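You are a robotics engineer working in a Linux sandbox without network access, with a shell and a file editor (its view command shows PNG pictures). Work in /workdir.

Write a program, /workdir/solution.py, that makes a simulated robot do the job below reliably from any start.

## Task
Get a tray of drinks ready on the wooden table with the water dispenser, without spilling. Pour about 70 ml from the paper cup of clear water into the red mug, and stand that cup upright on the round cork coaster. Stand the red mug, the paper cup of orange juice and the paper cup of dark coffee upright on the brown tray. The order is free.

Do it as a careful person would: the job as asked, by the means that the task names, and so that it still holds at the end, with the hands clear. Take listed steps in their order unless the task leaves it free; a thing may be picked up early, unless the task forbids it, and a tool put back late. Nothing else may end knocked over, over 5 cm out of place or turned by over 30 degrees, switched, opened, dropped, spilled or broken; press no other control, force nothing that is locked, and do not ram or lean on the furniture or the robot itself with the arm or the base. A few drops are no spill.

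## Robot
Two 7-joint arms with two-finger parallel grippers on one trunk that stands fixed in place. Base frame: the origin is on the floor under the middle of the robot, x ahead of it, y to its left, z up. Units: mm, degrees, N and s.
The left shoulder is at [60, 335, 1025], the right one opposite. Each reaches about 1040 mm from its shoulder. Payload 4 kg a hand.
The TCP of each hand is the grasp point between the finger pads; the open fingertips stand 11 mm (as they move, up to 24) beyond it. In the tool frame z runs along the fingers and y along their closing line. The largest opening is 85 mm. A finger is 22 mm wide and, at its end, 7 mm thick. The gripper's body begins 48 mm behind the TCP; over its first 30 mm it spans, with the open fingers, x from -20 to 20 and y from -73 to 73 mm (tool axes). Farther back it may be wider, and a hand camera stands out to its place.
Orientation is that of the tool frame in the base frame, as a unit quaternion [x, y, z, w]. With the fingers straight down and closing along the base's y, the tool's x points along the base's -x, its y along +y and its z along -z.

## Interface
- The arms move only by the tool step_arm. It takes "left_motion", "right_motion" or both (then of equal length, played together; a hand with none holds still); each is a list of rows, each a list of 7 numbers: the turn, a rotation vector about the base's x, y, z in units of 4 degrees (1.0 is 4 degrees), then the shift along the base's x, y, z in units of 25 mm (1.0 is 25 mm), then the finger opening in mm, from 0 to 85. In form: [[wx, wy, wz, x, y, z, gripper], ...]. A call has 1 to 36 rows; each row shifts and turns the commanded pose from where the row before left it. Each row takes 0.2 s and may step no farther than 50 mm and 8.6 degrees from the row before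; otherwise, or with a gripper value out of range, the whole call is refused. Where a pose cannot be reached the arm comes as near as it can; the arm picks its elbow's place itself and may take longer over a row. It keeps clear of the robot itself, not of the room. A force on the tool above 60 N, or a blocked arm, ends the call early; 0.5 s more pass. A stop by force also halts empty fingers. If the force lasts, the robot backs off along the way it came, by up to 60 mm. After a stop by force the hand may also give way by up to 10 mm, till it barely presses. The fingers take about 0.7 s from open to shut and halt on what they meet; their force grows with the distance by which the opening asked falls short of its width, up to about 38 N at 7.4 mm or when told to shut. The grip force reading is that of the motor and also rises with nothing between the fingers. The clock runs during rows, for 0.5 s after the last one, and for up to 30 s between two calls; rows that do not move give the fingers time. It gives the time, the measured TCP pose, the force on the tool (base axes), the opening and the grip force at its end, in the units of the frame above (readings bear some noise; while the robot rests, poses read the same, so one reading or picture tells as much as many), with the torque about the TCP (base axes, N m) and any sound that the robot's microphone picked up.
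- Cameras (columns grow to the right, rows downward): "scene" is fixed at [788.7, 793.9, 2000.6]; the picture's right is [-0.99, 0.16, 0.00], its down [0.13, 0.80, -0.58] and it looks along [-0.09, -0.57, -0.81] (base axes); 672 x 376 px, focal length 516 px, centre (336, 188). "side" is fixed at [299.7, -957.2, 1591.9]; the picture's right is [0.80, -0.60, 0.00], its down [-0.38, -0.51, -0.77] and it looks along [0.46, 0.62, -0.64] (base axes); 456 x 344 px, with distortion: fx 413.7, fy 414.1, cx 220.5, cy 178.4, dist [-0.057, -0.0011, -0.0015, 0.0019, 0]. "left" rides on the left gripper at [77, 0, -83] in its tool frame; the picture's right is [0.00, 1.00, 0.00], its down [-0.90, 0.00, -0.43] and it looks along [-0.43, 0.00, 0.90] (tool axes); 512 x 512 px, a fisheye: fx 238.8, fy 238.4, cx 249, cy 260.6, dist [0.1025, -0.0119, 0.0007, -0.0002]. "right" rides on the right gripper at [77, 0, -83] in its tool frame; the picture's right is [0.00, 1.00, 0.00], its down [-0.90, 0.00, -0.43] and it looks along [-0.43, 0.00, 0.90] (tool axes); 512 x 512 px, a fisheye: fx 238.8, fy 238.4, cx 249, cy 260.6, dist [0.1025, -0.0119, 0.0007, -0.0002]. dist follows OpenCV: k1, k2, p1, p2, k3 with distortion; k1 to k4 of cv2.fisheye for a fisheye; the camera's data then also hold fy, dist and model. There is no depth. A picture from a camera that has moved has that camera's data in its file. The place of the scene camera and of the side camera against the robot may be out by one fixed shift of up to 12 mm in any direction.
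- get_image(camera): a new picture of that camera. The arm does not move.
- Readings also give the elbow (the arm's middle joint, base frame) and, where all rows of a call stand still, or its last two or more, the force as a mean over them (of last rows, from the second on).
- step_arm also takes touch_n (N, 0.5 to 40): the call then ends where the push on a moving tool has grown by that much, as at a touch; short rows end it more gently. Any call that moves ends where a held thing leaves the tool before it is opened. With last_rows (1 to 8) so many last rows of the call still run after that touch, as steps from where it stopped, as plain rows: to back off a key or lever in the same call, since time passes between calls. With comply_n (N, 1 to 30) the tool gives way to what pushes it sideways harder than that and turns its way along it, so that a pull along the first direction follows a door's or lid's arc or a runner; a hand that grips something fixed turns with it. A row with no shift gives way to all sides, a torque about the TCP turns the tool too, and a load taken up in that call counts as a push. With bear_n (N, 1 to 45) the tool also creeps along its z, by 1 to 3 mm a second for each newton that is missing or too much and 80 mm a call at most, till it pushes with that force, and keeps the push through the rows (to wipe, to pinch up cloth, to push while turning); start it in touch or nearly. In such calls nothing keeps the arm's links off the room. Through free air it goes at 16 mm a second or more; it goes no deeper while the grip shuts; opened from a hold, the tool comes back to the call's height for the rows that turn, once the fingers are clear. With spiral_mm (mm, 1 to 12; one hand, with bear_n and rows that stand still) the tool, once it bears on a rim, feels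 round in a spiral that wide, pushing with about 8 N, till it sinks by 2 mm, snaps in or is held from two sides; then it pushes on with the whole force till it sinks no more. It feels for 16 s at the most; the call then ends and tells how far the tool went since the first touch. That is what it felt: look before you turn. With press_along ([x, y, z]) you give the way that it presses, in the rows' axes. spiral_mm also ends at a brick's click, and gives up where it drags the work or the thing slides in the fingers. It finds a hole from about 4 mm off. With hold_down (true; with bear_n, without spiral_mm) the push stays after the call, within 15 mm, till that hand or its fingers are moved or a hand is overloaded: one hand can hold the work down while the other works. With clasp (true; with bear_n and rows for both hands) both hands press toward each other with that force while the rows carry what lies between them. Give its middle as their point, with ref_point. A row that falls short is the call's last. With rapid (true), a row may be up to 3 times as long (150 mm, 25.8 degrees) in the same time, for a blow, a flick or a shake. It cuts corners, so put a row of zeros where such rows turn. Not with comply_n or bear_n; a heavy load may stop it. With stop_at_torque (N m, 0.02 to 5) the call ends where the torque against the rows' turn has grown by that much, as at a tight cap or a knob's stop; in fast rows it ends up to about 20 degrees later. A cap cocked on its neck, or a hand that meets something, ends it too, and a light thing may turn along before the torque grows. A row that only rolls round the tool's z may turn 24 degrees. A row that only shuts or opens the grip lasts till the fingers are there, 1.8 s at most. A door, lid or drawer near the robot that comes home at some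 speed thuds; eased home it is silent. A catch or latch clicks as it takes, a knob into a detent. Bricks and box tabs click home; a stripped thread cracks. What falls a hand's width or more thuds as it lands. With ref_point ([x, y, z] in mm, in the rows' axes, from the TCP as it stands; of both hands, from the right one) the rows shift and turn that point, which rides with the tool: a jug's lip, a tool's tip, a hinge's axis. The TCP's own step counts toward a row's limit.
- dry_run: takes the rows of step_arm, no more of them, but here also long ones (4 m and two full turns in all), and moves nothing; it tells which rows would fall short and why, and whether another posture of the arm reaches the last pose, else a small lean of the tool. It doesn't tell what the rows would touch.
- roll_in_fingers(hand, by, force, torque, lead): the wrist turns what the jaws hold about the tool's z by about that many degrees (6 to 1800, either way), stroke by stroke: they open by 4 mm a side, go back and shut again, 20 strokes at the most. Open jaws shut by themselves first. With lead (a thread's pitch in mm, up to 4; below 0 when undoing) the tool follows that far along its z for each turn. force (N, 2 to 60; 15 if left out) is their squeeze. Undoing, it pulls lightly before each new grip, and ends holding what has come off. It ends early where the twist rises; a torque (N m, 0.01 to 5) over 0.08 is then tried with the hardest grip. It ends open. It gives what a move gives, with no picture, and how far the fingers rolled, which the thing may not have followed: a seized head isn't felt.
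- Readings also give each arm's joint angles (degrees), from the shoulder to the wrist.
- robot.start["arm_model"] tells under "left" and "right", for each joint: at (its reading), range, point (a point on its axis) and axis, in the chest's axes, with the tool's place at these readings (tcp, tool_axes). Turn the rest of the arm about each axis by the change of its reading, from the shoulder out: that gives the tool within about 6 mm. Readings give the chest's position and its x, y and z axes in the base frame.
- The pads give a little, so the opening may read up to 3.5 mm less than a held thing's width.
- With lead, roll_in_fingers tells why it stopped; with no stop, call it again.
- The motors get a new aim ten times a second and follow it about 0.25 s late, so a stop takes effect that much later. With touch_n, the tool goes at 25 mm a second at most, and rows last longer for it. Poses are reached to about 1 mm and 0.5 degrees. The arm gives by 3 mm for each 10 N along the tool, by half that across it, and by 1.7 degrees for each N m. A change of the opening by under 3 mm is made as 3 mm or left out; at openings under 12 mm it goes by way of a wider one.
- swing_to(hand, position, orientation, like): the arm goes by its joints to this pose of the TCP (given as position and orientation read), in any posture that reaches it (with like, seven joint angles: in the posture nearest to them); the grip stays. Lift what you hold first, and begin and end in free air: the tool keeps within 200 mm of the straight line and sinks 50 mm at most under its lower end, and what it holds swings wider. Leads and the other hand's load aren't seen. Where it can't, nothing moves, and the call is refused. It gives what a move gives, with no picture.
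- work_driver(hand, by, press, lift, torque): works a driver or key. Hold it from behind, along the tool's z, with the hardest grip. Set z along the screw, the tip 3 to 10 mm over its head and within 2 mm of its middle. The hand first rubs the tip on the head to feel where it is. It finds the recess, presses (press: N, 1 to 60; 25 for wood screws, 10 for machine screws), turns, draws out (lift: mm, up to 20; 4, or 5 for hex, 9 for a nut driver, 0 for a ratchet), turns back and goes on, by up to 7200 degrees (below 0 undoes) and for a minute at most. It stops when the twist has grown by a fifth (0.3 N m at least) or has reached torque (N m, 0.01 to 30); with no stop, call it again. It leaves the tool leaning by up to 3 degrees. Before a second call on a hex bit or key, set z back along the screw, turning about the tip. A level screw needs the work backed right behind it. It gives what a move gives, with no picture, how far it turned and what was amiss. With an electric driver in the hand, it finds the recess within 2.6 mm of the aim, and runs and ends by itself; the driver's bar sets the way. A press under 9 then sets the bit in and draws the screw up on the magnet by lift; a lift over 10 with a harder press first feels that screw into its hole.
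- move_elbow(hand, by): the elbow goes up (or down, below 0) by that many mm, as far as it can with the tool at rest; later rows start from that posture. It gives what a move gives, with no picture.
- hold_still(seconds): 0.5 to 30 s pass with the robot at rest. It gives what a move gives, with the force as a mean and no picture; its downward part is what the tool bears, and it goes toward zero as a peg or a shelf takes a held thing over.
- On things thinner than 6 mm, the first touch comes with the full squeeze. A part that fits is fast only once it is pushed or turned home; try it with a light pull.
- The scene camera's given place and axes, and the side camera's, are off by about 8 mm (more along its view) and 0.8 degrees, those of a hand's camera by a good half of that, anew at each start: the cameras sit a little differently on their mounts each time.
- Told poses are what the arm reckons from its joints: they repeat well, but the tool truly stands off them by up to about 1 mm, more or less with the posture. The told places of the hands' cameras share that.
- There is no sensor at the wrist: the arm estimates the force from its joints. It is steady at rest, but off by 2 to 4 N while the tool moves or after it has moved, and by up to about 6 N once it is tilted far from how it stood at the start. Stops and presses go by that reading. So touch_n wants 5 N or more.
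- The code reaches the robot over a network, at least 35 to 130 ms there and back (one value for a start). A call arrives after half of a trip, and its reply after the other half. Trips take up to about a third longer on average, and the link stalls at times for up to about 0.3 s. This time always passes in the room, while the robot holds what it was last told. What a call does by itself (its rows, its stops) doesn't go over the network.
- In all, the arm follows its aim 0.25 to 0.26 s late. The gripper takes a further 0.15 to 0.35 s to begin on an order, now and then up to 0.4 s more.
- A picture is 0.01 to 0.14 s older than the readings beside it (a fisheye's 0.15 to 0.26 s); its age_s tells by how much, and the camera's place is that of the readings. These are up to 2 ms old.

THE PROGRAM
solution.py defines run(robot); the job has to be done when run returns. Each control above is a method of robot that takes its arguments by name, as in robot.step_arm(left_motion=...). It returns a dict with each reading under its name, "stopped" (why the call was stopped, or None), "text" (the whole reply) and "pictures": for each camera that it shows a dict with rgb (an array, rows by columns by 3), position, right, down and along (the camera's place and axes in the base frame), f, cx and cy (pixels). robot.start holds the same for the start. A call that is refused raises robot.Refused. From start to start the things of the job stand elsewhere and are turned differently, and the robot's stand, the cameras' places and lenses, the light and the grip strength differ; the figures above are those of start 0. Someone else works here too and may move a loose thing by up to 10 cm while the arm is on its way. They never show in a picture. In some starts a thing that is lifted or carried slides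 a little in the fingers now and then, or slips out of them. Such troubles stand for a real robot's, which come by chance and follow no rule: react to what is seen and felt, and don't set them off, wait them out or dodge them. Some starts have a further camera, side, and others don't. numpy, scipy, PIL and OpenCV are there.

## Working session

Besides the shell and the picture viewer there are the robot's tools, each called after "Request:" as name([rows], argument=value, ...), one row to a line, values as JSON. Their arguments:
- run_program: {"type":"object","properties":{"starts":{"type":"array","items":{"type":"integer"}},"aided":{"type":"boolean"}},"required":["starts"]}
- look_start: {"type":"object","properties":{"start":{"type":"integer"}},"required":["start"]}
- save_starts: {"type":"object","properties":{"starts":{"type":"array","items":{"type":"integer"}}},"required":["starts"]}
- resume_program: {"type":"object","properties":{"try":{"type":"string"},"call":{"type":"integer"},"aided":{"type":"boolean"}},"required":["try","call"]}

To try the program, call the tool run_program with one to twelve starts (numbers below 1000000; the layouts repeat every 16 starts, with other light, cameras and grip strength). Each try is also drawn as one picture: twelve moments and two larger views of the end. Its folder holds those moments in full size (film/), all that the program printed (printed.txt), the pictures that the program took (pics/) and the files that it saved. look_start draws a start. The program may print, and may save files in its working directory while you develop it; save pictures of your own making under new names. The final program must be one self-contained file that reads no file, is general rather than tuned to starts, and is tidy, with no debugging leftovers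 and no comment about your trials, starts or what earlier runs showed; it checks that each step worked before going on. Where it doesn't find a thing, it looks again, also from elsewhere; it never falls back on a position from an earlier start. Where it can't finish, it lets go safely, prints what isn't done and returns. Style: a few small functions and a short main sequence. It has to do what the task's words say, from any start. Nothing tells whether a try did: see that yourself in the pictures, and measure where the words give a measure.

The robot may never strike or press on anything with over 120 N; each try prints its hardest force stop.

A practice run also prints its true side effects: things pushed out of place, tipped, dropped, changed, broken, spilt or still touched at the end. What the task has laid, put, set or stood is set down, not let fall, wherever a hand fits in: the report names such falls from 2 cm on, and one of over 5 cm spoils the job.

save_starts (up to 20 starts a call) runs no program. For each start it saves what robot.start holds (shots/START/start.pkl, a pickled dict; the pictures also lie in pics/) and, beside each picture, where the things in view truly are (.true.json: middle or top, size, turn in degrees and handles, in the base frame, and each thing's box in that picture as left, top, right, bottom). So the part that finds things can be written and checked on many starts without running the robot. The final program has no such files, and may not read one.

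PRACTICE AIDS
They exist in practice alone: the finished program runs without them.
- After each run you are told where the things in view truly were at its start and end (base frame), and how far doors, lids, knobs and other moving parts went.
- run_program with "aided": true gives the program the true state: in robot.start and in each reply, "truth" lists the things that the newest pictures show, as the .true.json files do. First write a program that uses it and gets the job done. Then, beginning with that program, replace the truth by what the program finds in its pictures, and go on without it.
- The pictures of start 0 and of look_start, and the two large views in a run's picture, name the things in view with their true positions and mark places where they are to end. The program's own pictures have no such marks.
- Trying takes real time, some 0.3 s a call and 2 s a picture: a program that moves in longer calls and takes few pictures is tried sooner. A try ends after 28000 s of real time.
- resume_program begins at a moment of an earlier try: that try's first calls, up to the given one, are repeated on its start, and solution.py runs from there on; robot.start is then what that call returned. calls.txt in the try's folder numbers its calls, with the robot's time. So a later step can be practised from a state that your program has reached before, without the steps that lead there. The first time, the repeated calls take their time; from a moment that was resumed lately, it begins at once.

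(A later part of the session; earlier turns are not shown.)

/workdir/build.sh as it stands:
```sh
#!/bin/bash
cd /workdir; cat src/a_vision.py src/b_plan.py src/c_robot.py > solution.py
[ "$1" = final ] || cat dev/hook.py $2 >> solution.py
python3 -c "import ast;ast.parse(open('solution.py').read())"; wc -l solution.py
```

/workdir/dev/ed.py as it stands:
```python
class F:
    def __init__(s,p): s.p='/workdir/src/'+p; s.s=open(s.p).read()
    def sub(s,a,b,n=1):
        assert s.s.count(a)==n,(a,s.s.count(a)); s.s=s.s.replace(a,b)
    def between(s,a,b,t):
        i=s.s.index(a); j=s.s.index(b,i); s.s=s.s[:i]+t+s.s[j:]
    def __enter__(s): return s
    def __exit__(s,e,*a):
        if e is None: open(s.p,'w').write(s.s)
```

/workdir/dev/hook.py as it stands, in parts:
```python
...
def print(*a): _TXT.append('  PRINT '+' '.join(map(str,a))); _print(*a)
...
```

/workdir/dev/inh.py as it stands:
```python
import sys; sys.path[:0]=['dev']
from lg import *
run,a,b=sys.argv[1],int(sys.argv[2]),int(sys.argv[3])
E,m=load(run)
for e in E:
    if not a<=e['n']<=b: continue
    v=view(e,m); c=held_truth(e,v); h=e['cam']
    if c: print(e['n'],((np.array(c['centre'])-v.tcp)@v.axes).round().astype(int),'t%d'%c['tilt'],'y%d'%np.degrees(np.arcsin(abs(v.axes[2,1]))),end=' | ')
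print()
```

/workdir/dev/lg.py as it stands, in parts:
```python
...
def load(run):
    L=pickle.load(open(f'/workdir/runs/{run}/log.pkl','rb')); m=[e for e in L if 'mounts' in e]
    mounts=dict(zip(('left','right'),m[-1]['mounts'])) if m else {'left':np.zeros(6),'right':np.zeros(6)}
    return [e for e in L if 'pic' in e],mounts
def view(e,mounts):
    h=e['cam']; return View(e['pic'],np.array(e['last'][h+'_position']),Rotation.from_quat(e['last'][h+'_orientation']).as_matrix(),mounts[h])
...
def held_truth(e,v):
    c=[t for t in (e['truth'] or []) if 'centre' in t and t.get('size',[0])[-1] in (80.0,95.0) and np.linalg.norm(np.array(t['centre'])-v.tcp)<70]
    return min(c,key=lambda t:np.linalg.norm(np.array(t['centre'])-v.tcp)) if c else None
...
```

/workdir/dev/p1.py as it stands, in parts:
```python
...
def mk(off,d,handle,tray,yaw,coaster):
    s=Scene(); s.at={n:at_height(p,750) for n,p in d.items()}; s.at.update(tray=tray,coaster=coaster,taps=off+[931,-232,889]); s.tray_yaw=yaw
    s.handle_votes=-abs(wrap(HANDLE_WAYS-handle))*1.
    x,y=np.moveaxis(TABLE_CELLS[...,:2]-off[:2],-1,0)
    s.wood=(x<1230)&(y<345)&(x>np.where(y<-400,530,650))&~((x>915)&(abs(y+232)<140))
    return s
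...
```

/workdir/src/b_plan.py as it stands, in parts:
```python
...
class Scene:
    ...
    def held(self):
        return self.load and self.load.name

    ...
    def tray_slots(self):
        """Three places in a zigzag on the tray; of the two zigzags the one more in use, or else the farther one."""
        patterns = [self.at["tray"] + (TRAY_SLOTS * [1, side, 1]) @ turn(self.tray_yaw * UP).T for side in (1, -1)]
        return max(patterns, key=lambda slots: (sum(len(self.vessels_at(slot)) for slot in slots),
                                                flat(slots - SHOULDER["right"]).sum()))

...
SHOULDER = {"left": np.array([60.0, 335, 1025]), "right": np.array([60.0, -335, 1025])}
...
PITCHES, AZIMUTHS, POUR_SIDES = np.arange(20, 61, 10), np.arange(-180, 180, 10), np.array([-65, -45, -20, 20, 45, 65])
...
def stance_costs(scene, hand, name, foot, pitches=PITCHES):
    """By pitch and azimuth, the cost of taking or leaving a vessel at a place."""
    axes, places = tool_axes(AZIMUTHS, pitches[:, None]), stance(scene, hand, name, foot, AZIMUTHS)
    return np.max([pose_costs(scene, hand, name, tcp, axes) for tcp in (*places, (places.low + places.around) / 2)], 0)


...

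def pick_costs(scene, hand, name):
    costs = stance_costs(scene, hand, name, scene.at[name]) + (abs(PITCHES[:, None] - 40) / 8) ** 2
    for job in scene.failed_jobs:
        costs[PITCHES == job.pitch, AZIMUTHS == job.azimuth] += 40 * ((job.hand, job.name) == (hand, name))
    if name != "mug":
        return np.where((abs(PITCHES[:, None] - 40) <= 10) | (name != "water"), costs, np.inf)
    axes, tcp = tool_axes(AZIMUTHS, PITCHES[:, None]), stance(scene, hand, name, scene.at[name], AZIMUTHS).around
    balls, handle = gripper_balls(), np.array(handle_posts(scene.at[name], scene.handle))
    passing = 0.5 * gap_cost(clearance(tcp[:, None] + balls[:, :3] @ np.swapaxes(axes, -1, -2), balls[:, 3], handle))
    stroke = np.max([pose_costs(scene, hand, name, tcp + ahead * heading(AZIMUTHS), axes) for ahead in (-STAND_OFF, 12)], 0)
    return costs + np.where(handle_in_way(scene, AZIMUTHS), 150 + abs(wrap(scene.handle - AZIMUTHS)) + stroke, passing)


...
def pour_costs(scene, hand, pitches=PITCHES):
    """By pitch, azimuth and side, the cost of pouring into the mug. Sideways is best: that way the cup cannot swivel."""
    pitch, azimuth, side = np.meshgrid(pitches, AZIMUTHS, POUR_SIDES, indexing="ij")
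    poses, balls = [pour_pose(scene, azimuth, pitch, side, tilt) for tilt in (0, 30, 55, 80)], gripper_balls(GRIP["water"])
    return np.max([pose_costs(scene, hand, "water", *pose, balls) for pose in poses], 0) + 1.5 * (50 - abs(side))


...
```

Request:
resume_program(try="033_start334", call=33, aided=true)

```text
start 334: the program ran to its end; ended at 118 s after 27 calls; force stops 0; side effects: cup is still touched; picture: runs/038_start334/film.png
truly, at the start (base frame, mm): paper cup middle [776.0, 57.0, 790.0], turned 43.0 degrees; mug middle [597.0, 1.0, 797.0], turned -116.0 degrees; coaster top [623.0, 199.0, 756.0], turned 137.0 degrees; tray top [664.0, -535.0, 754.0], turned -141.0 degrees; paper cup middle [813.0, 365.0, 790.0], turned 64.0 degrees; paper cup middle [944.0, 193.0, 790.0], turned 98.0 degrees; coaster middle [623.0, 199.0, 753.0], turned 137.0 degrees; hot tap lever middle [843.0, -135.0, 913.0], turned to -0.0 degrees (shut 0.0, open 13.0)
truly, at the end (base frame, mm): paper cup middle [585.0, 294.0, 982.0], turned 33.0 degrees; mug middle [597.0, 1.0, 797.0], turned -116.0 degrees; coaster top [623.0, 199.0, 756.0], turned 137.0 degrees; tray top [664.0, -535.0, 754.0], turned -141.0 degrees; paper cup middle [813.0, 365.0, 790.0], turned 64.0 degrees; paper cup middle [944.0, 193.0, 790.0], turned 98.0 degrees; coaster middle [623.0, 199.0, 753.0], turned 137.0 degrees
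truly, parts that move: hot tap lever turns from 0 (shut) to 13 (open) degrees: -0 at the start, -0 to -0 on the way, -0 at the end; cold tap lever turns from 0 (shut) to 13 (open) degrees: -0 at the start, -0 to -0 on the way, -0 at the end; dispenser power switch turns from -12 (shut) to 12 (open) degrees: -12 at the start, -12 to -12 on the way, -12 at the end; dispenser heat switch turns from -12 (shut) to 12 (open) degrees: -12 at the start, -12 to -12 on the way, -12 at the end
shut 97.7 [768.  60. 794.] (array([11.,  1., -4.]), 0) 55.2 2.6 None
lifted 107.8 [768.  59. 918.] (array([12.,  1., -6.]), 2) 54.8 1.9 None
0 111.0 [573. 299. 990.] (array([11.,  1., -7.]), 2) 54.8 1.3 None
1 114.3 [768.  59. 918.] (array([13.,  1., -8.]), 7) 54.8 1.6 None
2 117.5 [573. 300. 991.] (array([13.,  1., -9.]), 7) 54.8 1.5 None
```

```bash
cd /workdir && sed -i '1s/.*/V=dict(pitch=30,grasp=(5.0,0,36),ask=56.0,pace=1.0)/' dev/e_rep2.py && ./build.sh dev dev/e_rep2.py
```

```text
1348 solution.py
```

Request:
resume_program(try="033_start334", call=33, aided=true)

```text
start 334: the program ran to its end; ended at 106 s after 16 calls; force stops 0; side effects: cup is still touched; picture: runs/039_start334/film.png
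truly, at the start (base frame, mm): paper cup middle [776.0, 57.0, 790.0], turned 43.0 degrees; mug middle [597.0, 1.0, 797.0], turned -116.0 degrees; coaster top [623.0, 199.0, 756.0], turned 137.0 degrees; tray top [664.0, -535.0, 754.0], turned -141.0 degrees; paper cup middle [813.0, 365.0, 790.0], turned 64.0 degrees; paper cup middle [944.0, 193.0, 790.0], turned 98.0 degrees; coaster middle [623.0, 199.0, 753.0], turned 137.0 degrees; hot tap lever middle [843.0, -135.0, 913.0], turned to -0.0 degrees (shut 0.0, open 13.0)
truly, at the end (base frame, mm): paper cup middle [577.0, 297.0, 987.0], turned 33.0 degrees; mug middle [597.0, 1.0, 797.0], turned -116.0 degrees; coaster top [623.0, 199.0, 756.0], turned 137.0 degrees; tray top [664.0, -535.0, 754.0], turned -141.0 degrees; paper cup middle [813.0, 365.0, 790.0], turned 64.0 degrees; paper cup middle [944.0, 193.0, 790.0], turned 98.0 degrees; coaster middle [623.0, 199.0, 753.0], turned 137.0 degrees
truly, parts that move: hot tap lever turns from 0 (shut) to 13 (open) degrees: -0 at the start, -0 to -0 on the way, -0 at the end; cold tap lever turns from 0 (shut) to 13 (open) degrees: -0 at the start, -0 to -0 on the way, -0 at the end; dispenser power switch turns from -12 (shut) to 12 (open) degrees: -12 at the start, -12 to -12 on the way, -12 at the end; dispenser heat switch turns from -12 (shut) to 12 (open) degrees: -12 at the start, -12 to -12 on the way, -12 at the end
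shut 86.1 [771.  57. 794.] (array([ 4.,  1., -4.]), 0) 56.1 2.9 None
lifted 96.2 [772.  59. 919.] (array([ 5.,  1., -3.]), 1) 56.1 2.1 None
0 99.3 [572. 299. 990.] (array([ 5.,  1., -4.]), 0) 56.1 2.9 None
1 102.6 [772.  59. 919.] (array([ 5.,  1., -3.]), 1) 56.1 2.8 None
2 105.8 [572. 299. 990.] (array([ 5.,  1., -4.]), 1) 56.1 2.6 None
```

```bash
cd /workdir && cat > dev/bypitch.py <<'E'
import sys,re,glob,numpy as np
rows=[]
for d in sorted(sum((glob.glob('runs/%s*'%p) for p in sys.argv[1:]),[])):
    try: L=open(d+'/log.txt').read().split('\n')
    except: continue
    job=None
    for l in L+['  > JOB end x p0 az0']:
        m=re.search(r'JOB (\w+) (\w+) p(\d+)',l)
        if m:
            if job and len(job['g'])>2: rows.append(job)
            job=dict(run=d[5:],name=m[2],p=int(m[3]),g=[],stops=0,F=[],shut=False,tips=0); continue
        if not job: continue
        if 'close_on' in l: job['shut']=True
        if 'release' in l: job['shut']=False
        m=re.search(r'inhand \w+ \[(.*?)\]',l)
        if m and job['shut']: job['g'].append([float(x) for x in m[1].split()])
        if 'left the tool' in l and ' ! ' in l: job['stops']+=1
        if 'TIP' in l: job['tips']+=1
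        m=re.match(r'\d+ [\d.]+ hold ([\d.]+)/([\d.]+)',l)
        if m and job['shut'] and job['g']: job['F'].append(float(m[2]))
for name in ('water','juice','coffee'):
  for p in (20,30,40,50,60):
    R=[r for r in rows if r['name']==name and r['p']==p]
    if R: print(name,p,' '.join('%s(%d,%d|%.1f|s%d)'%(r['run'].split('start')[1],*(np.array(r['g'][-1])-r['g'][0])[[0,2]].round(),np.mean(r['F']),r['stops']) for r in R))
E
python3 dev/bypitch.py 028 029 030 031 032 033
```

```text
water 30 112(2,2|1.8|s0) 0(0,0|1.8|s0)
water 40 5(1,-3|1.7|s0) 9(3,-4|1.8|s0) 100(8,-7|1.7|s0) 102(3,-2|2.2|s0) 104(11,-7|2.1|s0) 107(1,0|1.7|s0) 115(3,-4|2.7|s0) 201(0,0|1.9|s0) 202(0,1|1.7|s0) 205(6,-10|1.3|s1) 215(9,-10|1.6|s0) 301(0,-1|1.7|s0) 301(0,0|1.6|s0) 306(0,-1|2.9|s0) 307(0,0|0.7|s1) 301(0,-1|1.7|s0) 307(0,0|1.6|s0) 312(0,-2|1.5|s0) 323(0,0|1.6|s0) 323(0,0|1.8|s1) 329(8,-7|1.5|s0) 329(0,0|1.7|s0)
water 50 1(2,0|1.6|s1) 14(4,-1|2.0|s0) 111(0,-1|1.8|s0) 114(2,1|1.9|s1) 206(12,-13|1.0|s0) 306(0,0|2.0|s0) 306(0,-2|2.9|s0) 334(0,0|0.6|s1)
juice 20 115(2,-5|1.0|s1) 307(1,0|1.5|s1) 323(0,0|1.3|s0)
juice 30 5(2,-14|1.8|s0) 102(2,-15|1.7|s0) 112(1,0|1.4|s0) 0(0,-1|1.6|s0) 205(2,-6|1.6|s0) 301(-4,11|1.0|s3) 301(0,0|1.4|s0)
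juice 40 1(0,1|1.7|s1) 14(1,0|1.5|s0) 14(-1,-2|1.7|s1) 9(-1,-1|1.6|s1) 100(7,-13|1.7|s1) 104(-1,-4|1.1|s1) 107(-1,-4|2.7|s0) 111(0,1|1.9|s1) 201(0,-2|1.4|s0) 202(0,0|1.5|s0) 206(4,-4|1.3|s0) 206(-4,-13|1.4|s1) 206(0,1|1.1|s1) 215(-2,0|1.7|s0) 301(0,0|1.4|s0) 307(0,1|1.7|s0) 301(0,-1|1.5|s0) 312(-1,0|1.5|s1) 312(0,0|1.5|s0) 329(0,-1|1.6|s0) 334(0,0|2.3|s0) 334(0,-7|2.0|s0)
juice 50 307(0,0|1.8|s0) 307(0,0|1.9|s0)
juice 60 114(-1,3|2.4|s0) 306(0,1|2.9|s0)
coffee 20 307(0,1|1.8|s0)
coffee 30 5(-1,2|3.1|s0) 9(1,-2|1.7|s1) 100(2,-10|1.6|s0) 102(1,-5|2.7|s0) 104(1,-4|1.8|s0) 107(0,0|1.6|s2) 115(1,1|2.2|s1) 201(4,-27|1.6|s1) 215(-1,0|1.9|s0) 301(-2,3|1.8|s0) 307(0,0|1.5|s0) 301(0,-3|1.6|s0) 323(-1,1|1.7|s0) 329(1,2|1.6|s0)
coffee 40 1(0,-1|1.7|s1) 14(0,1|1.9|s1) 14(-1,-1|1.8|s1) 102(0,1|1.5|s0) 111(0,2|1.9|s0) 112(1,0|1.2|s1) 112(0,0|1.4|s0) 0(-1,0|1.9|s1) 0(-1,1|1.5|s0) 202(0,0|1.8|s0) 202(0,2|1.5|s0) 205(1,-2|1.8|s0) 205(0,-3|1.8|s0) 206(1,0|2.0|s0) 206(0,-3|1.8|s1) 215(0,1|2.1|s0) 301(0,2|1.9|s0) 306(0,0|1.7|s0) 301(-1,0|2.0|s0) 301(0,1|1.8|s0) 312(-1,1|1.8|s0) 334(-1,0|2.0|s0) 334(-1,-7|1.2|s1)
coffee 50 114(-1,-3|2.0|s1) 306(0,2|1.2|s1) 307(-1,1|2.1|s0)
coffee 60 312(0,3|2.4|s0)
```

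```bash
cd /workdir && cat dev/p1.py; ./build.sh dev; time python3 dev/p1.py 2>&1 | cut -c1-260
```

```text
import sys,time; sys.path[:0]=['dev','src']
from data import *
exec(open('src/a_vision.py').read()+open('src/b_plan.py').read())
np.set_printoptions(precision=0,suppress=True,linewidth=200)
def mk(off,d,handle,tray,yaw,coaster):
    s=Scene(); s.at={n:at_height(p,750) for n,p in d.items()}; s.at.update(tray=tray,coaster=coaster,taps=off+[931,-232,889]); s.tray_yaw=yaw
    s.handle_votes=-abs(wrap(HANDLE_WAYS-handle))*1.
    x,y=np.moveaxis(TABLE_CELLS[...,:2]-off[:2],-1,0)
    s.wood=(x<1230)&(y<345)&(x>np.where(y<-400,530,650))&~((x>915)&(abs(y+232)<140))
    return s
def layout(i):
    V,T=survey(i); tr,o=truth(T); tr['other mug']=tr.pop('other')
    return o['off'],tr,o['handle'],o['tray'],o['tray_yaw'],o['coaster']
exec(open('src/c_robot.py').read())
def simulate(s,verbose=False):
    log=[]
    for step in range(12):
        if not s.pending(): return True,log
        for k,j in enumerate(plan(s)):
            P=rehearsal(s,j,resting(j.hand))
            if P: break
        else: return False,log
        az=bearing(P[-1][1][:,1])+90; nud=j.name=='mug' and handle_in_way(s,j.azimuth); L=planned_load(s,j); ps=''
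        if pours(s,j): ps=' pour%d/%d'%ways_to_pour(s.with_load(L),j.hand)[0]; s.poured_ml=70
        s.at[j.name]=j.place
        if j.name=='mug': s.handle_votes=-abs(wrap(HANDLE_WAYS-(L.handle+az)))*1.
        if not s.is_home(j.name): s.relays[j.name]+=1
        back='' if route(s,j.hand,P[-1],resting(j.hand)) else ' NOREST' if route(s,j.hand,P[-1],lookout(j.hand,0)) else ' NOREST2'
        log.append('%s%s p%d %d>%d%s c%d%s%s%s'%(j.hand[0].upper(),j.name[0]+'!'*int(nud),j.pitch,j.azimuth,wrap(az),ps,j.cost,'' if s.is_home(j.name) else '~',' #%d'%k if k else '',back))
    return False,log
if __name__=='__main__':
    import os
    if not os.path.exists('dev/layouts.pkl'): pickle.dump([layout(i) for i in range(16)],open('dev/layouts.pkl','wb'))
    for i,L in enumerate(pickle.load(open('dev/layouts.pkl','rb'))):
        t=time.time(); ok,log=simulate(mk(*L)); print(i,ok,'%.0fs'%(time.time()-t),' | '.join(log))
1332 solution.py
0 True 1s Rj p30 50>-20 c1 | Lw p30 -40>-20 pour-60/-65 c16 | Lc p40 -10>-40 c43~ | Rc p40 10>-20 c0 | Rm p40 20>-10 c0
1 True 0s Lc p40 -10>-40 c0 | Rj p40 40>-10 c0 | Lw p50 -20>-20 pour-100/-65 c15 | Rm p50 10>30 c6
2 True 1s Rc p50 40>-60 c8 #3 | Rj p60 20>-70 c10 #3 | Rw p50 -60>70 pour30/45 c53 | Rm p50 0>-60 c18
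3 True 0s Rw p40 30>40 pour-30/-65 c12 | Lc p20 0>-30 c22 | Lj p30 0>-40 c55 | Rm p60 30>50 c12
4 True 0s Lj p40 0>-40 c0 | Lw p40 -10>0 pour-70/-65 c12 | Lc p30 10>-40 c23 | Rm p50 0>0 c10
5 True 0s Rj p30 40>-10 c1 | Lc p30 -10>-40 c2 | Lw p40 -20>-30 pour-80/-65 c12 | Rm p50 20>0 c6
6 True 1s Rj p30 20>-10 c6 | Lc p20 -10>-50 c51 | Lm! p30 -30>-40 c362~ | Lw p40 -10>-30 pour10/65 c12 | Rm p60 20>40 c12
7 True 1s Rj p40 50>-10 c1 | Rw p40 30>40 pour-20/-65 c12 | Lc p30 -10>-40 c38~ | Rc p40 10>-10 c0 | Rm p50 80>-10 c14
8 True 0s Rj p40 50>-10 c0 | Lw p40 -20>-30 pour10/65 c12 | Lc p30 -10>-50 c22 #1 | Rm p60 10>30 c15
9 True 0s Rj p40 50>-20 c0 | Rw p40 30>40 pour-20/-65 c12 | Rc p30 30>-10 c3 | Rm p40 40>-40 c6
10 True 1s Rj p40 50>-10 c0 | Rw p40 30>30 pour60/65 c12 | Lc p40 -10>-20 c33~ | Rc p40 40>-20 c0 | Rm p50 -60>10 c15
11 True 0s Lj p40 0>-40 c6 | Lw p40 -20>-30 pour-70/-65 c12 | Lc p30 -10>-20 c49 | Rm p60 60>70 c26
12 True 3s Rj p20 40>-10 c18 | Lc p20 -10>-50 c19 | Lw p40 -20>-30 c633~ | Lm p20 -40>-10 c89~ | Lw p40 -30>-20 pour40/65 c12 | Lm p40 -30>-40 c152~ | Rm p50 -40>20 c17
13 True 1s Rj p30 20>-20 c2 | Lw p40 -20>-20 pour-80/-65 c12 | Lc p40 -10>-40 c38~ | Rc p40 10>-10 c0 | Rm p50 -10>-20 c8
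14 True 4s Lw p50 -20>-10 pour-100/-65 c15 | Lc p40 -10>-40 c33~ | Rc p40 10>-10 c0 | Lj p40 0>-40 c33~ | Rj p40 10>-30 c0 | Rm p50 40>-40 c9
15 True 0s Rj p40 10>-50 c0 | Rc p40 -10>-60 c0 | Rw p50 -50>-60 pour-90/-45 c49 | Rm p50 -70>-80 c14
real	0m17.421s
user	0m17.057s
sys	0m0.512s
```

```bash
cd /workdir && cat > dev/p4.py <<'E'
import sys; sys.path[:0]=['dev']
from p1 import *
for i,L in enumerate(pickle.load(open('dev/layouts.pkl','rb'))):
    s=mk(*L); out=[]
    for n in ('juice','coffee'): s.at[n]=s.tray_slots()[0 if n=='juice' else 2]
    for h in SHOULDER:
        a=stance_costs(s,h,'water',s.at['water']).min(1); b=pour_costs(s,h).min((1,2)); c=stance_costs(s,h,'water',s.at['coaster']).min(1)
        if np.isfinite(a+b+c).any(): out.append(h[0]+' '+' '.join('p%d:%.0f+%.0f+%.0f'%(p,x,y,z) for p,x,y,z in zip(PITCHES[:4],a,b+22.5,c)))
    print(i,' | '.join(out))
E
python3 dev/p4.py
```

```text
0 l p20:3+36+1 p30:2+35+0 p40:6+35+0 p50:24+39+1
1 l p20:1+36+10 p30:0+35+8 p40:0+35+3 p50:1+35+1 | r p20:13+36+38 p30:8+35+17 p40:6+35+10 p50:4+35+9
2 r p20:inf+88+inf p30:22+48+inf p40:17+42+21 p50:15+44+17
3 l p20:1+36+3 p30:0+35+1 p40:0+35+0 p50:1+37+1 | r p20:1+36+1 p30:0+35+0 p40:0+35+0 p50:8+35+1
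4 l p20:1+36+1 p30:0+35+0 p40:0+35+0 p50:1+35+1 | r p20:42+36+12 p30:14+35+14 p40:11+35+inf p50:inf+35+inf
5 l p20:1+36+1 p30:0+35+0 p40:0+35+0 p50:1+38+1 | r p20:2+36+2 p30:1+35+1 p40:0+35+1 p50:7+35+1
6 l p20:1+40+1 p30:0+inf+0 p40:0+inf+0 p50:1+inf+1
7 l p20:1+36+4 p30:0+35+0 p40:0+35+0 p50:1+35+1 | r p20:1+36+1 p30:0+35+0 p40:0+35+0 p50:9+35+1
8 l p20:1+36+5 p30:0+35+1 p40:0+35+0 p50:1+36+1 | r p20:1+36+3 p30:0+35+0 p40:0+35+1 p50:1+35+1
9 l p20:1+36+5 p30:0+35+2 p40:0+35+0 p50:1+35+1 | r p20:6+36+1 p30:2+35+0 p40:0+35+0 p50:1+35+1
10 l p20:1+36+1 p30:0+35+0 p40:0+35+0 p50:1+42+1 | r p20:1+36+1 p30:0+35+0 p40:0+35+0 p50:1+35+1
11 l p20:1+36+1 p30:0+35+0 p40:0+35+0 p50:1+38+1 | r p20:17+36+1 p30:17+35+0 p40:21+35+0 p50:36+38+1
12 l p20:1+44+1 p30:0+inf+0 p40:0+inf+0 p50:1+inf+1
13 l p20:1+36+1 p30:0+35+0 p40:0+35+0 p50:4+35+1 | r p20:11+36+3 p30:8+35+2 p40:0+35+0 p50:9+35+1
14 l p20:4+36+9 p30:2+35+5 p40:2+35+3 p50:1+35+1 | r p20:24+36+2 p30:20+35+0 p40:7+35+0 p50:3+35+1
15 r p20:20+51+inf p30:16+43+inf p40:11+41+inf p50:8+43+19
```

```bash
cd /workdir && cp -r src src_ctx6 && python3 - <<'E'
import sys; sys.path.insert(0,'dev')
from ed import F
with F('b_plan.py') as f:
    f.sub('''def pick_costs(scene, hand, name):
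    costs = stance_costs(scene, hand, name, scene.at[name]) + (abs(PITCHES[:, None] - 40) / 8) ** 2
''','''def pitch_costs(name):
    """The water's cup is held far under its rim, where it sits the more safely the less the fingers slope."""
    return np.array([np.inf, 0, 15, 35, np.inf]) if name == "water" else ((PITCHES - 40) / 8) ** 2


def pick_costs(scene, hand, name):
    costs = stance_costs(scene, hand, name, scene.at[name]) + pitch_costs(name)[:, None]
''')
    f.sub('''        return np.where((abs(PITCHES[:, None] - 40) <= 10) | (name != "water"), costs, np.inf)
''','''        return costs
''')
E
./build.sh dev; python3 dev/p1.py 2>&1 | cut -c1-260
```

```text
1337 solution.py
0 True 1s Rj p30 50>-20 c1 | Lw p30 -40>-20 pour-60/-65 c14 | Lc p40 -10>-40 c43~ | Rc p40 10>-20 c0 | Rm p40 20>-10 c0
1 True 0s Lc p40 -10>-40 c0 | Rj p40 40>-10 c0 | Lw p30 -20>-50 pour0/65 c20 | Rm p50 10>30 c6
2 True 2s Rc p50 40>-60 c8 #3 | Rj p60 20>-70 c10 #3 | Rm p50 0>20 c64~ | Lw p30 -60>-60 pour-10/65 c12 | Rm p50 20>-50 c7
3 True 0s Rw p30 30>40 pour50/65 c12 | Lc p20 0>-30 c22 | Lj p30 0>-40 c55 | Rm p60 30>50 c12
4 True 0s Lj p40 0>-40 c0 | Lw p30 -20>0 pour10/65 c13 | Lc p30 10>-40 c23 | Rm p50 0>0 c10
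5 True 0s Rj p30 40>-10 c1 | Lc p30 -10>-40 c2 | Lw p30 -20>-30 pour0/65 c12 | Rm p50 20>0 c6
6 True 1s Rj p30 20>-10 c6 | Lc p20 -10>-50 c51 | Lm! p30 -30>-40 c362~ | Lw p30 -10>-30 pour-70/-65 c12 | Rm p60 20>40 c12
7 True 1s Rj p40 50>-10 c1 | Rw p30 30>40 pour60/65 c12 | Lc p30 -10>-40 c38~ | Rc p40 10>-10 c0 | Rm p50 80>-10 c14
8 True 0s Rj p40 50>-10 c0 | Rw p30 30>30 pour50/65 c13 | Lc p30 -10>-50 c22 #1 | Rm p60 10>30 c15
9 True 0s Rj p40 50>-20 c0 | Rw p30 10>40 pour60/65 c14 | Rc p30 30>-10 c3 | Rm p40 40>-40 c6
10 True 1s Rj p40 50>-10 c0 | Lw p30 -20>-30 pour0/65 c12 | Lc p40 -10>-20 c33~ | Rc p40 40>-20 c0 | Rm p50 -60>10 c15
11 True 0s Lj p40 0>-40 c6 | Lw p30 -20>-30 pour10/65 c13 | Lc p30 -10>-20 c49 | Rm p60 60>70 c26
12 True 3s Rj p20 40>-10 c18 | Lc p20 -10>-50 c19 | Lw p30 -20>-30 c633~ | Lm p20 -40>-10 c90~ | Lw p30 -30>-20 pour-40/-65 c12 | Lm p40 -30>-40 c152~ | Rm p50 -40>20 c17
13 True 1s Rj p30 20>-20 c2 | Lw p30 -20>-20 pour0/65 c12 | Lc p40 -10>-40 c38~ | Rc p40 10>-10 c0 | Rm p50 -10>-20 c8
14 True 3s Lw p30 -40>10 pour0/65 c20 | Lc p40 -10>-40 c33~ | Rc p40 10>-10 c0 | Lj p40 0>-40 c33~ | Rj p40 10>-30 c0 | Rm p50 40>-40 c9
15 True 2s Rj p40 10>-50 c0 | Rc p40 -10>-60 c0 | Rm p50 -70>10 c57~ | Lw p30 -60>-60 pour-10/65 c13 | Rm p40 10>-60 c5
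```

Request:
run_program(starts=[334,402,415,407,409,410], aided=true)

```text
start 334: the program ran to its end; ended at 568 s after 379 calls; force stops 0; side effects: none; picture: runs/040_start334/film.png
truly, at the start (base frame, mm): paper cup middle [776.0, 57.0, 790.0], turned 43.0 degrees; mug middle [597.0, 1.0, 797.0], turned -116.0 degrees; coaster top [623.0, 199.0, 756.0], turned 137.0 degrees; tray top [664.0, -535.0, 754.0], turned -141.0 degrees; paper cup middle [813.0, 365.0, 790.0], turned 64.0 degrees; paper cup middle [944.0, 193.0, 790.0], turned 98.0 degrees; coaster middle [623.0, 199.0, 753.0], turned 137.0 degrees; hot tap lever middle [843.0, -135.0, 913.0], turned to -0.0 degrees (shut 0.0, open 13.0)
truly, at the end (base frame, mm): paper cup middle [615.0, 197.0, 796.0], turned 91.0 degrees; mug middle [626.0, -500.0, 801.0], turned 155.0 degrees; coaster top [623.0, 199.0, 756.0], turned 137.0 degrees; tray top [664.0, -535.0, 754.0], turned -141.0 degrees; paper cup middle [614.0, -611.0, 794.0], turned -18.0 degrees; paper cup middle [741.0, -510.0, 794.0], turned 44.0 degrees
truly, parts that move: hot tap lever turns from 0 (shut) to 13 (open) degrees: -0 at the start, -0 to -0 on the way, -0 at the end; cold tap lever turns from 0 (shut) to 13 (open) degrees: -0 at the start, -0 to -0 on the way, -0 at the end; dispenser power switch turns from -12 (shut) to 12 (open) degrees: -12 at the start, -12 to -12 on the way, -12 at the end; dispenser heat switch turns from -12 (shut) to 12 (open) degrees: -12 at the start, -12 to -12 on the way, -12 at the end
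Poured 71 ml of 70 ml.

start 402: the program ran to its end; ended at 523 s after 343 calls; force stops 0; side effects: none; picture: runs/040_start402/film.png
truly, at the start (base frame, mm): paper cup middle [443.0, -398.0, 790.0], turned 45.0 degrees; mug middle [430.0, -581.0, 797.0], turned 156.0 degrees; coaster top [402.0, -258.0, 756.0], turned 155.0 degrees; tray top [299.0, -930.0, 754.0], turned -50.0 degrees; paper cup middle [655.0, -144.0, 790.0], turned 178.0 degrees; paper cup middle [559.0, -274.0, 790.0], turned 119.0 degrees; hot tap lever middle [543.0, -585.0, 913.0], turned to -0.0 degrees (shut 0.0, open 13.0); coaster middle [402.0, -258.0, 753.0], turned 155.0 degrees; cold tap lever middle [543.0, -679.0, 913.0], turned to -0.0 degrees (shut 0.0, open 13.0)
truly, at the end (base frame, mm): paper cup middle [404.0, -257.0, 796.0], turned 31.0 degrees; mug middle [219.0, -877.0, 801.0], turned 94.0 degrees; coaster top [402.0, -258.0, 756.0], turned 155.0 degrees; tray top [299.0, -930.0, 754.0], turned -50.0 degrees; paper cup middle [327.0, -910.0, 794.0], turned 105.0 degrees; paper cup middle [325.0, -1019.0, 794.0], turned 68.0 degrees; serving tray middle [299.0, -930.0, 761.0], turned -50.0 degrees; cold tap lever middle [543.0, -679.0, 913.0], turned to -0.0 degrees (shut 0.0, open 13.0); dispenser power switch middle [627.0, -775.0, 990.0], turned to -12.0 degrees (shut -12.0, open 12.0); dispenser heat switch middle [669.0, -775.0, 990.0], turned to -12.0 degrees (shut -12.0, open 12.0); hot tap lever middle [543.0, -585.0, 913.0], turned to -0.0 degrees (shut 0.0, open 13.0)
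truly, parts that move: hot tap lever turns from 0 (shut) to 13 (open) degrees: -0 at the start, -0 to -0 on the way, -0 at the end; cold tap lever turns from 0 (shut) to 13 (open) degrees: -0 at the start, -0 to -0 on the way, -0 at the end; dispenser power switch turns from -12 (shut) to 12 (open) degrees: -12 at the start, -12 to -12 on the way, -12 at the end; dispenser heat switch turns from -12 (shut) to 12 (open) degrees: -12 at the start, -12 to -12 on the way, -12 at the end; upper desk drawer slides from 0 (shut) to 270 (open) mm: 0 at the start, 0 to 0 on the way, 0 at the end
Poured 70 ml of 70 ml.

start 415: the program ran to its end; ended at 464 s after 312 calls; force stops 0; side effects: none; picture: runs/040_start415/film.png
truly, at the start (base frame, mm): paper cup middle [524.0, -423.0, 790.0], turned -12.0 degrees; mug middle [466.0, -592.0, 797.0], turned -86.0 degrees; coaster top [362.0, -288.0, 756.0], turned 125.0 degrees; tray top [389.0, -973.0, 754.0], turned -107.0 degrees; paper cup middle [712.0, -146.0, 790.0], turned 180.0 degrees; paper cup middle [700.0, -367.0, 790.0], turned 96.0 degrees; hot tap lever middle [593.0, -635.0, 913.0], turned to -0.0 degrees (shut 0.0, open 13.0); cold tap lever middle [593.0, -729.0, 913.0], turned to -0.0 degrees (shut 0.0, open 13.0); coaster middle [362.0, -288.0, 753.0], turned 125.0 degrees; water dispenser middle [706.0, -682.0, 933.0], turned -90.0 degrees
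truly, at the end (base frame, mm): paper cup middle [361.0, -283.0, 796.0], turned -6.0 degrees; mug middle [442.0, -922.0, 801.0], turned -106.0 degrees; coaster top [362.0, -288.0, 756.0], turned 125.0 degrees; tray top [389.0, -973.0, 754.0], turned -107.0 degrees; paper cup middle [397.0, -1057.0, 794.0], turned 100.0 degrees; paper cup middle [351.0, -959.0, 794.0], turned 33.0 degrees; serving tray middle [389.0, -973.0, 761.0], turned -107.0 degrees; cold tap lever middle [593.0, -729.0, 913.0], turned to -0.0 degrees (shut 0.0, open 13.0); dispenser power switch middle [677.0, -825.0, 990.0], turned to -12.0 degrees (shut -12.0, open 12.0); hot tap lever middle [593.0, -635.0, 913.0], turned to -0.0 degrees (shut 0.0, open 13.0)
truly, parts that move: hot tap lever turns from 0 (shut) to 13 (open) degrees: -0 at the start, -0 to -0 on the way, -0 at the end; cold tap lever turns from 0 (shut) to 13 (open) degrees: -0 at the start, -0 to -0 on the way, -0 at the end; dispenser power switch turns from -12 (shut) to 12 (open) degrees: -12 at the start, -12 to -12 on the way, -12 at the end; dispenser heat switch turns from -12 (shut) to 12 (open) degrees: -12 at the start, -12 to -12 on the way, -12 at the end; upper desk drawer slides from 0 (shut) to 270 (open) mm: 0 at the start, 0 to 0 on the way, 0 at the end
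Poured 67 ml of 70 ml.

start 407: the program ran to its end; ended at 473 s after 322 calls; force stops 0; side effects: none; picture: runs/040_start407/film.png
truly, at the start (base frame, mm): paper cup middle [801.0, 165.0, 790.0], turned -91.0 degrees; mug middle [708.0, -35.0, 797.0], turned -79.0 degrees; coaster top [685.0, 205.0, 756.0], turned -100.0 degrees; tray top [844.0, -504.0, 754.0], turned 0.0 degrees; paper cup middle [681.0, 321.0, 790.0], turned 82.0 degrees; paper cup middle [969.0, 185.0, 790.0], turned 27.0 degrees
truly, at the end (base frame, mm): paper cup middle [685.0, 204.0, 796.0], turned -81.0 degrees; mug middle [749.0, -548.0, 801.0], turned -155.0 degrees; coaster top [685.0, 205.0, 756.0], turned -100.0 degrees; tray top [844.0, -504.0, 754.0], turned 0.0 degrees; paper cup middle [922.0, -540.0, 794.0], turned 28.0 degrees; paper cup middle [837.0, -466.0, 794.0], turned -25.0 degrees
truly, parts that move: dispenser power switch turns from -12 (shut) to 12 (open) degrees: -12 at the start, -12 to -12 on the way, -12 at the end; cold tap lever turns from 0 (shut) to 13 (open) degrees: -0 at the start, -0 to -0 on the way, -0 at the end; dispenser heat switch turns from -12 (shut) to 12 (open) degrees: -12 at the start, -12 to -12 on the way, -12 at the end; hot tap lever turns from 0 (shut) to 13 (open) degrees: -0 at the start, -0 to -0 on the way, -0 at the end
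Poured 70 ml of 70 ml.

start 409: the program ran to its end; ended at 447 s after 277 calls; force stops 0; side effects: none; picture: runs/040_start409/film.png
truly, at the start (base frame, mm): paper cup middle [805.0, 66.0, 790.0], turned 95.0 degrees; mug middle [601.0, -61.0, 797.0], turned 62.0 degrees; coaster top [648.0, 143.0, 756.0], turned 37.0 degrees; tray top [678.0, -522.0, 754.0], turned -57.0 degrees; paper cup middle [673.0, 320.0, 790.0], turned 64.0 degrees; paper cup middle [859.0, 162.0, 790.0], turned 3.0 degrees; coaster middle [648.0, 143.0, 753.0], turned 37.0 degrees
truly, at the end (base frame, mm): paper cup middle [650.0, 143.0, 796.0], turned 122.0 degrees; mug middle [681.0, -441.0, 801.0], turned -18.0 degrees; coaster top [648.0, 143.0, 756.0], turned 37.0 degrees; tray top [678.0, -522.0, 754.0], turned -57.0 degrees; paper cup middle [748.0, -571.0, 794.0], turned -4.0 degrees; paper cup middle [650.0, -543.0, 794.0], turned -60.0 degrees
truly, parts that move: dispenser power switch turns from -12 (shut) to 12 (open) degrees: -12 at the start, -12 to -12 on the way, -12 at the end; cold tap lever turns from 0 (shut) to 13 (open) degrees: -0 at the start, -0 to -0 on the way, -0 at the end; dispenser heat switch turns from -12 (shut) to 12 (open) degrees: -12 at the start, -12 to -12 on the way, -12 at the end; hot tap lever turns from 0 (shut) to 13 (open) degrees: -0 at the start, -0 to -0 on the way, -0 at the end
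Poured 66 ml of 70 ml.

start 410: the program ran to its end; ended at 537 s after 362 calls; force stops 0; side effects: none; picture: runs/040_start410/film.png
truly, at the start (base frame, mm): paper cup middle [783.0, 83.0, 790.0], turned -59.0 degrees; mug middle [732.0, -224.0, 797.0], turned -86.0 degrees; coaster top [653.0, -16.0, 756.0], turned 162.0 degrees; tray top [817.0, -563.0, 754.0], turned -20.0 degrees; paper cup middle [663.0, 290.0, 790.0], turned 136.0 degrees; paper cup middle [947.0, 182.0, 790.0], turned 122.0 degrees
truly, at the end (base frame, mm): paper cup middle [654.0, -15.0, 796.0], turned -56.0 degrees; mug middle [750.0, -517.0, 801.0], turned -98.0 degrees; coaster top [653.0, -16.0, 756.0], turned 162.0 degrees; tray top [817.0, -563.0, 754.0], turned -20.0 degrees; paper cup middle [906.0, -560.0, 794.0], turned 74.0 degrees; paper cup middle [805.0, -596.0, 794.0], turned 55.0 degrees
truly, parts that move: cold tap lever turns from 0 (shut) to 13 (open) degrees: -0 at the start, -0 to -0 on the way, -0 at the end; dispenser power switch turns from -12 (shut) to 12 (open) degrees: -12 at the start, -12 to -12 on the way, -12 at the end; dispenser heat switch turns from -12 (shut) to 12 (open) degrees: -12 at the start, -12 to -12 on the way, -12 at the end; hot tap lever turns from 0 (shut) to 13 (open) degrees: -0 at the start, -0 to -0 on the way, -0 at the end
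Setback: the mug does not come along
Poured 67 ml of 70 ml.
```

```bash
cd /workdir; python3 dev/bypitch.py 040; for s in 334 402 415 407 409 410; do echo "== $s"; python3 dev/cl.py 040_start$s | grep -i water | cut -c1-420; done; python3 dev/ml.py 040
```

```text
water 30 334(7,-9|2.2|s0) 402(7,-12|1.7|s1) 407(0,-1|1.7|s1) 409(4,-5|1.3|s0) 410(2,-2|2.0|s0) 415(6,-8|2.0|s0)
juice 40 334(-1,0|1.2|s1) 334(0,-9|1.7|s1) 407(0,-13|2.0|s0) 409(-1,-5|1.0|s0) 410(0,-4|2.4|s0) 415(-1,-2|1.5|s0)
juice 60 402(0,-5|2.5|s0)
coffee 30 407(0,0|1.5|s0) 409(1,-2|1.3|s0)
coffee 40 334(-1,0|1.8|s1) 334(-1,-3|1.9|s0) 407(2,-5|2.0|s0) 410(0,-1|0.9|s1) 410(1,0|1.5|s0) 415(0,-8|2.3|s0)
coffee 50 402(0,2|2.0|s0)
== 334
24 JOB left water p30 az-40 [622.4 199.5 756. ] c20 | 51 LEVEL 31.0 poured 0.0 | 65 TIP True [ 0. 65. 34.3 61.6] | 69 LEVEL 54.3 poured 60.0 | 77 TIP True [ 0. 65. 38. 63.5] | 81 LEVEL 59.4 poured 71.4 | 
== 402
166 JOB left water p30 az-60 [ 404.2 -258.2 756. ] c12 | 194 LEVEL 32.7 poured 0.0 | 200 stop 8 (left) LEFT | 216 TIP True [-10. 65. 35.6 63. ] | 220 LEVEL 61.1 poured 70.5 | 
== 415
163 JOB left water p30 az-60 [ 360.9 -287.5 756. ] c13 | 191 LEVEL 23.5 poured 0.0 | 205 TIP True [-80. -65. 26.7 55.5] | 209 LEVEL 41.7 poured 50.9 | 217 TIP True [-80. -65. 38. 59.5] | 221 LEVEL 48.0 poured 66.6 | 
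== 407
73 JOB right water p30 az30 [682.5 206. 756. ] c12 | 92 stop 1 (right) LEFT | 108 LEVEL 26.8 poured 0.0 | 122 TIP True [-10. -65. 30.6 58.2] | 126 LEVEL 44.6 poured 48.6 | 134 TIP True [-10. -65. 38. 63.9] | 138 LEVEL 53.3 poured 69.7 | 
== 409
73 JOB right water p30 az10 [648.2 143.4 756. ] c14 | 107 LEVEL 25.1 poured 0.0 | 121 TIP True [60. 65. 28.6 56.8] | 125 LEVEL 47.6 poured 61.0 | 133 TIP True [60. 65. 38. 58.2] | 137 LEVEL 49.5 poured 65.7 | 
== 410
73 JOB right water p30 az30 [651.5 -15.7 756. ] c12 | 101 LEVEL 28.8 poured 0.0 | 115 TIP True [40. 65. 32.6 59.8] | 119 LEVEL 48.1 poured 51.4 | 127 TIP True [40. 65. 38. 64.] | 131 LEVEL 53.8 poured 64.8 | 139 TIP True [40. 65. 38. 65.4] | 143 LEVEL 54.6 poured 66.8 | 
040_start334 70(1.00) 70(1.00) 68(0.99) | Poured 71 ml of 70 ml.
040_start402 11(0.29) 4(0.26) 63(1.00) 63(1.00) | Poured 70 ml of 70 ml.
040_start407 73(0.97) 72(0.96) 70(0.99) | Poured 70 ml of 70 ml.
040_start409 63(0.98) 63(0.99) 60(1.00) | Poured 66 ml of 70 ml.
040_start410 68(1.00) 68(0.99) 69(1.00) 68(1.00) | Setback: the mug does not come along / Poured 67 ml of 70 ml.
040_start415 33(0.29) 7(0.34) 113(0.30) 69(0.99) 68(0.99) 67(1.00) | Poured 67 ml of 70 ml.
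```

```bash
cd /workdir && cat > dev/wg.py <<'E'
import sys,re
for run in sys.argv[1:]:
    on=False; out=[]; last=None; F=[]
    for l in open('runs/%s/log.txt'%run):
        m=re.search(r'JOB (\w+) (\w+) p(\d+)',l)
        if m: on=m[2]=='water'; out.append('\n'+m[0]) if on else 0; last=None
        if not on: continue
        m=re.match(r"(\d+) [\d.]+ step_arm.*gap (\S+).*\['(\w+):",l)
        if m: out.append(m[3][:4]+(m[2] if m[3]=='grip' else ''))
        m=re.match(r'\d+ [\d.]+ hold ([\d.]+)/([\d.]+)',l)
        if m: F.append(float(m[2]))
        m=re.search(r'inhand \w+ \[(.*?)\] ([\d.]+)',l)
        if m:
            g=[round(float(x)) for x in m[1].split()]
            if last is None or max(abs(a-b) for a,b in zip(g,last))>1: out.append('<%d,%d o%s F%.1f>'%(g[0],g[2],m[2],sum(F[-4:])/max(len(F[-4:]),1))); last=g
        if 'left the tool' in l and ' ! ' in l: out.append('LEFT')
        m=re.search(r'LEVEL.*',l)
        if m: out.append(m[0].replace('LEVEL ','L').replace(' poured ','/'))
    print(run,' '.join(out))
E
python3 dev/wg.py 040_start334 040_start402 040_start415 040_start409; python3 dev/inh.py 040_start402 185 240;  python3 dev/inh.py 040_start334 40 95
```

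```text
040_start334 
JOB left water p30 appr appr appr <6,37 o0.99 F0.0> grip66.4/0.1 grip56.1/2.1 carr carr <9,34 o0.91 F2.2> L31.0/0.0 trav trav swin swin swin swin <14,28 o0.96 F2.5> L54.3/60.0 swin swin swin swin L59.4/71.4 trav trav lowe lowe grip84.8/0.0 rele rele trav
040_start402 
JOB left water p30 appr appr appr appr <8,37 o0.99 F0.0> grip66.4/0.0 grip56.8/2.0 <8,38 o0.90 F1.8> carr carr L32.7/0.0 trav trav LEFT <14,27 o0.99 F1.7> trav swin swin swin swin L61.1/70.5 trav trav lowe lowe grip85.3/0.1 rele rele trav trav
040_start415 
JOB left water p30 appr appr appr appr <8,36 o0.99 F0.0> grip66.4/0.1 grip56.8/3.1 carr carr L23.5/0.0 trav trav swin swin swin swin <13,30 o0.92 F1.8> L41.7/50.9 swin swin swin swin L48.0/66.6 trav trav lowe <15,27 o0.95 F2.0> lowe grip85.3/0.1 rele rele trav trav
040_start409 
JOB right water p30 appr appr appr appr <10,31 o0.99 F0.0> grip66.5/0.0 grip56.8/2.0 grip65.5/0.1 grip56.4/2.3 carr carr L25.1/0.0 trav trav swin swin swin swin <15,26 o0.96 F1.5> L47.6/61.0 swin swin swin swin L49.5/65.7 trav trav lowe lowe grip85.1/0.0 rele rele trav trav
187 [1 1 9] t0 y0 | 190 [1 1 8] t0 y0 | 192 [0 0 9] t0 y0 | 194 [0 0 9] t0 y0 | 198 [2 0 8] t1 y0 | 206 [-3  1  9] t7 y0 | 211 [-3  0 10] t38 y31 | 218 [-2  1 10] t7 y0 | 220 [-2  1 10] t7 y0 | 224 [-1  1 10] t7 y0 | 228 [-2  1 10] t7 y0 | 231 [-2  1  9] t7 y0 | 234 [-2  1 10] t7 y0 | 
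41 [ 0 -1  8] t0 y0 | 44 [-1 -1  8] t0 y0 | 47 [-2 -1  9] t3 y0 | 49 [-1 -1  9] t3 y0 | 51 [-1 -1  9] t3 y0 | 55 [-2  0  9] t3 y0 | 60 [-3 -1 10] t38 y30 | 67 [-2  0 11] t7 y0 | 69 [-2  0 11] t7 y0 | 72 [-2 -1 10] t41 y33 | 79 [-2 -1 10] t7 y0 | 81 [-2 -1 10] t7 y0 | 85 [-2 -1 10] t6 y0 | 89 [-2 -1  9] t7 y0 | 92 [-2 -1 10] t7 y0 | 95 [-2 -1 10] t7 y0 | 
```

```bash
cd /workdir && cat dev/lg.py | head -40; cat > dev/lean0.py <<'E'
import sys,glob,re,pickle; sys.path[:0]=['dev']
from lg import *
D=[]
for d in sorted(sum((glob.glob('runs/%s*'%p) for p in ('028','029','030','031','032','033','040')),[])):
    run=d[5:]; E,m=load(run); L=open(d+'/log.txt').read().split('\n'); name=None; n=0; job=0; tips=0; info={}
    for l in L:
        k=re.match(r'(\d+) ',l); n=int(k[1]) if k else n
        k=re.search(r'JOB (\w+) (\w+) p(\d+)',l)
        if k: name,p=k[2],int(k[3]); job+=1; tips=0
        if 'TIP' in l: tips+=1
        if 'inhand' in l and 'None' not in l: info[n]=(name,p,job,tips)
    for e in E:
        if e['n'] in info and 'approach' not in ' '.join(e['stack']):
            v=view(e,m); c=held_truth(e,v)
            if c: D.append(dict(run=run,n=e['n'],info=info[e['n']],pic=e['pic'],tcp=v.tcp,axes=v.axes,mount=v.mount,truth=c,first='lift' in e['stack'][1],gap=e['last'][e['cam']+'_finger_gap']))
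pickle.dump([x for x in D if x['info'][0]!='mug'],open('/tmp/held.pkl','wb')); print(len(D),D[0]['truth'])
E
python3 dev/lean0.py
```

```text
import sys,pickle,glob; sys.path[:0]=['dev','src']
import numpy as np
exec(open('/workdir/src/a_vision.py').read()+open('/workdir/src/b_plan.py').read())
np.set_printoptions(precision=1,suppress=True,linewidth=250)
def load(run):
    L=pickle.load(open(f'/workdir/runs/{run}/log.pkl','rb')); m=[e for e in L if 'mounts' in e]
    mounts=dict(zip(('left','right'),m[-1]['mounts'])) if m else {'left':np.zeros(6),'right':np.zeros(6)}
    return [e for e in L if 'pic' in e],mounts
def view(e,mounts):
    h=e['cam']; return View(e['pic'],np.array(e['last'][h+'_position']),Rotation.from_quat(e['last'][h+'_orientation']).as_matrix(),mounts[h])
def montage(es,cols=5,size=380,crop=None,out='/workdir/dev/v.png'):
    ims=[]
    for e in es:
        im=(255*(e['pic']['rgb'][:,:,::-1]/255)**.8*1.15).clip(0,255).astype(np.uint8)
        if crop: im=im[crop[1]:crop[3],crop[0]:crop[2]]
        im=cv2.resize(im,(size,size*im.shape[0]//im.shape[1]),interpolation=cv2.INTER_AREA if size<im.shape[1] else cv2.INTER_CUBIC); im=cv2.copyMakeBorder(im,0,max(0,(size if not crop else 0)-im.shape[0]),0,0,0)
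        cv2.putText(im,'%s %d %s'%(e.get('run',''),e['n'],[s for s in e['stack'] if s[:4]!='view'][0]),(3,14),0,.5,(0,255,255)); ims.append(im)
    ims+=[ims[0]*0]*(-len(ims)%cols)
    cv2.imwrite(out,np.vstack([np.hstack(ims[j:j+cols]) for j in range(0,len(ims),cols)]))
def held_truth(e,v):
    c=[t for t in (e['truth'] or []) if 'centre' in t and t.get('size',[0])[-1] in (80.0,95.0) and np.linalg.norm(np.array(t['centre'])-v.tcp)<70]
    return min(c,key=lambda t:np.linalg.norm(np.array(t['centre'])-v.tcp)) if c else None
if __name__=='__main__':
    E,m=load(sys.argv[1]); ns=list(map(int,sys.argv[2:])); montage([e for e in E if e['n'] in ns])
1226 {'name': 'paper cup', 'centre': [908.0, 175.0, 790.0], 'size': [70.0, 70.0, 80.0], 'yaw': 52.0, 'tilt': 0, 'foot_top_z': [750.0, 830.0]}
```

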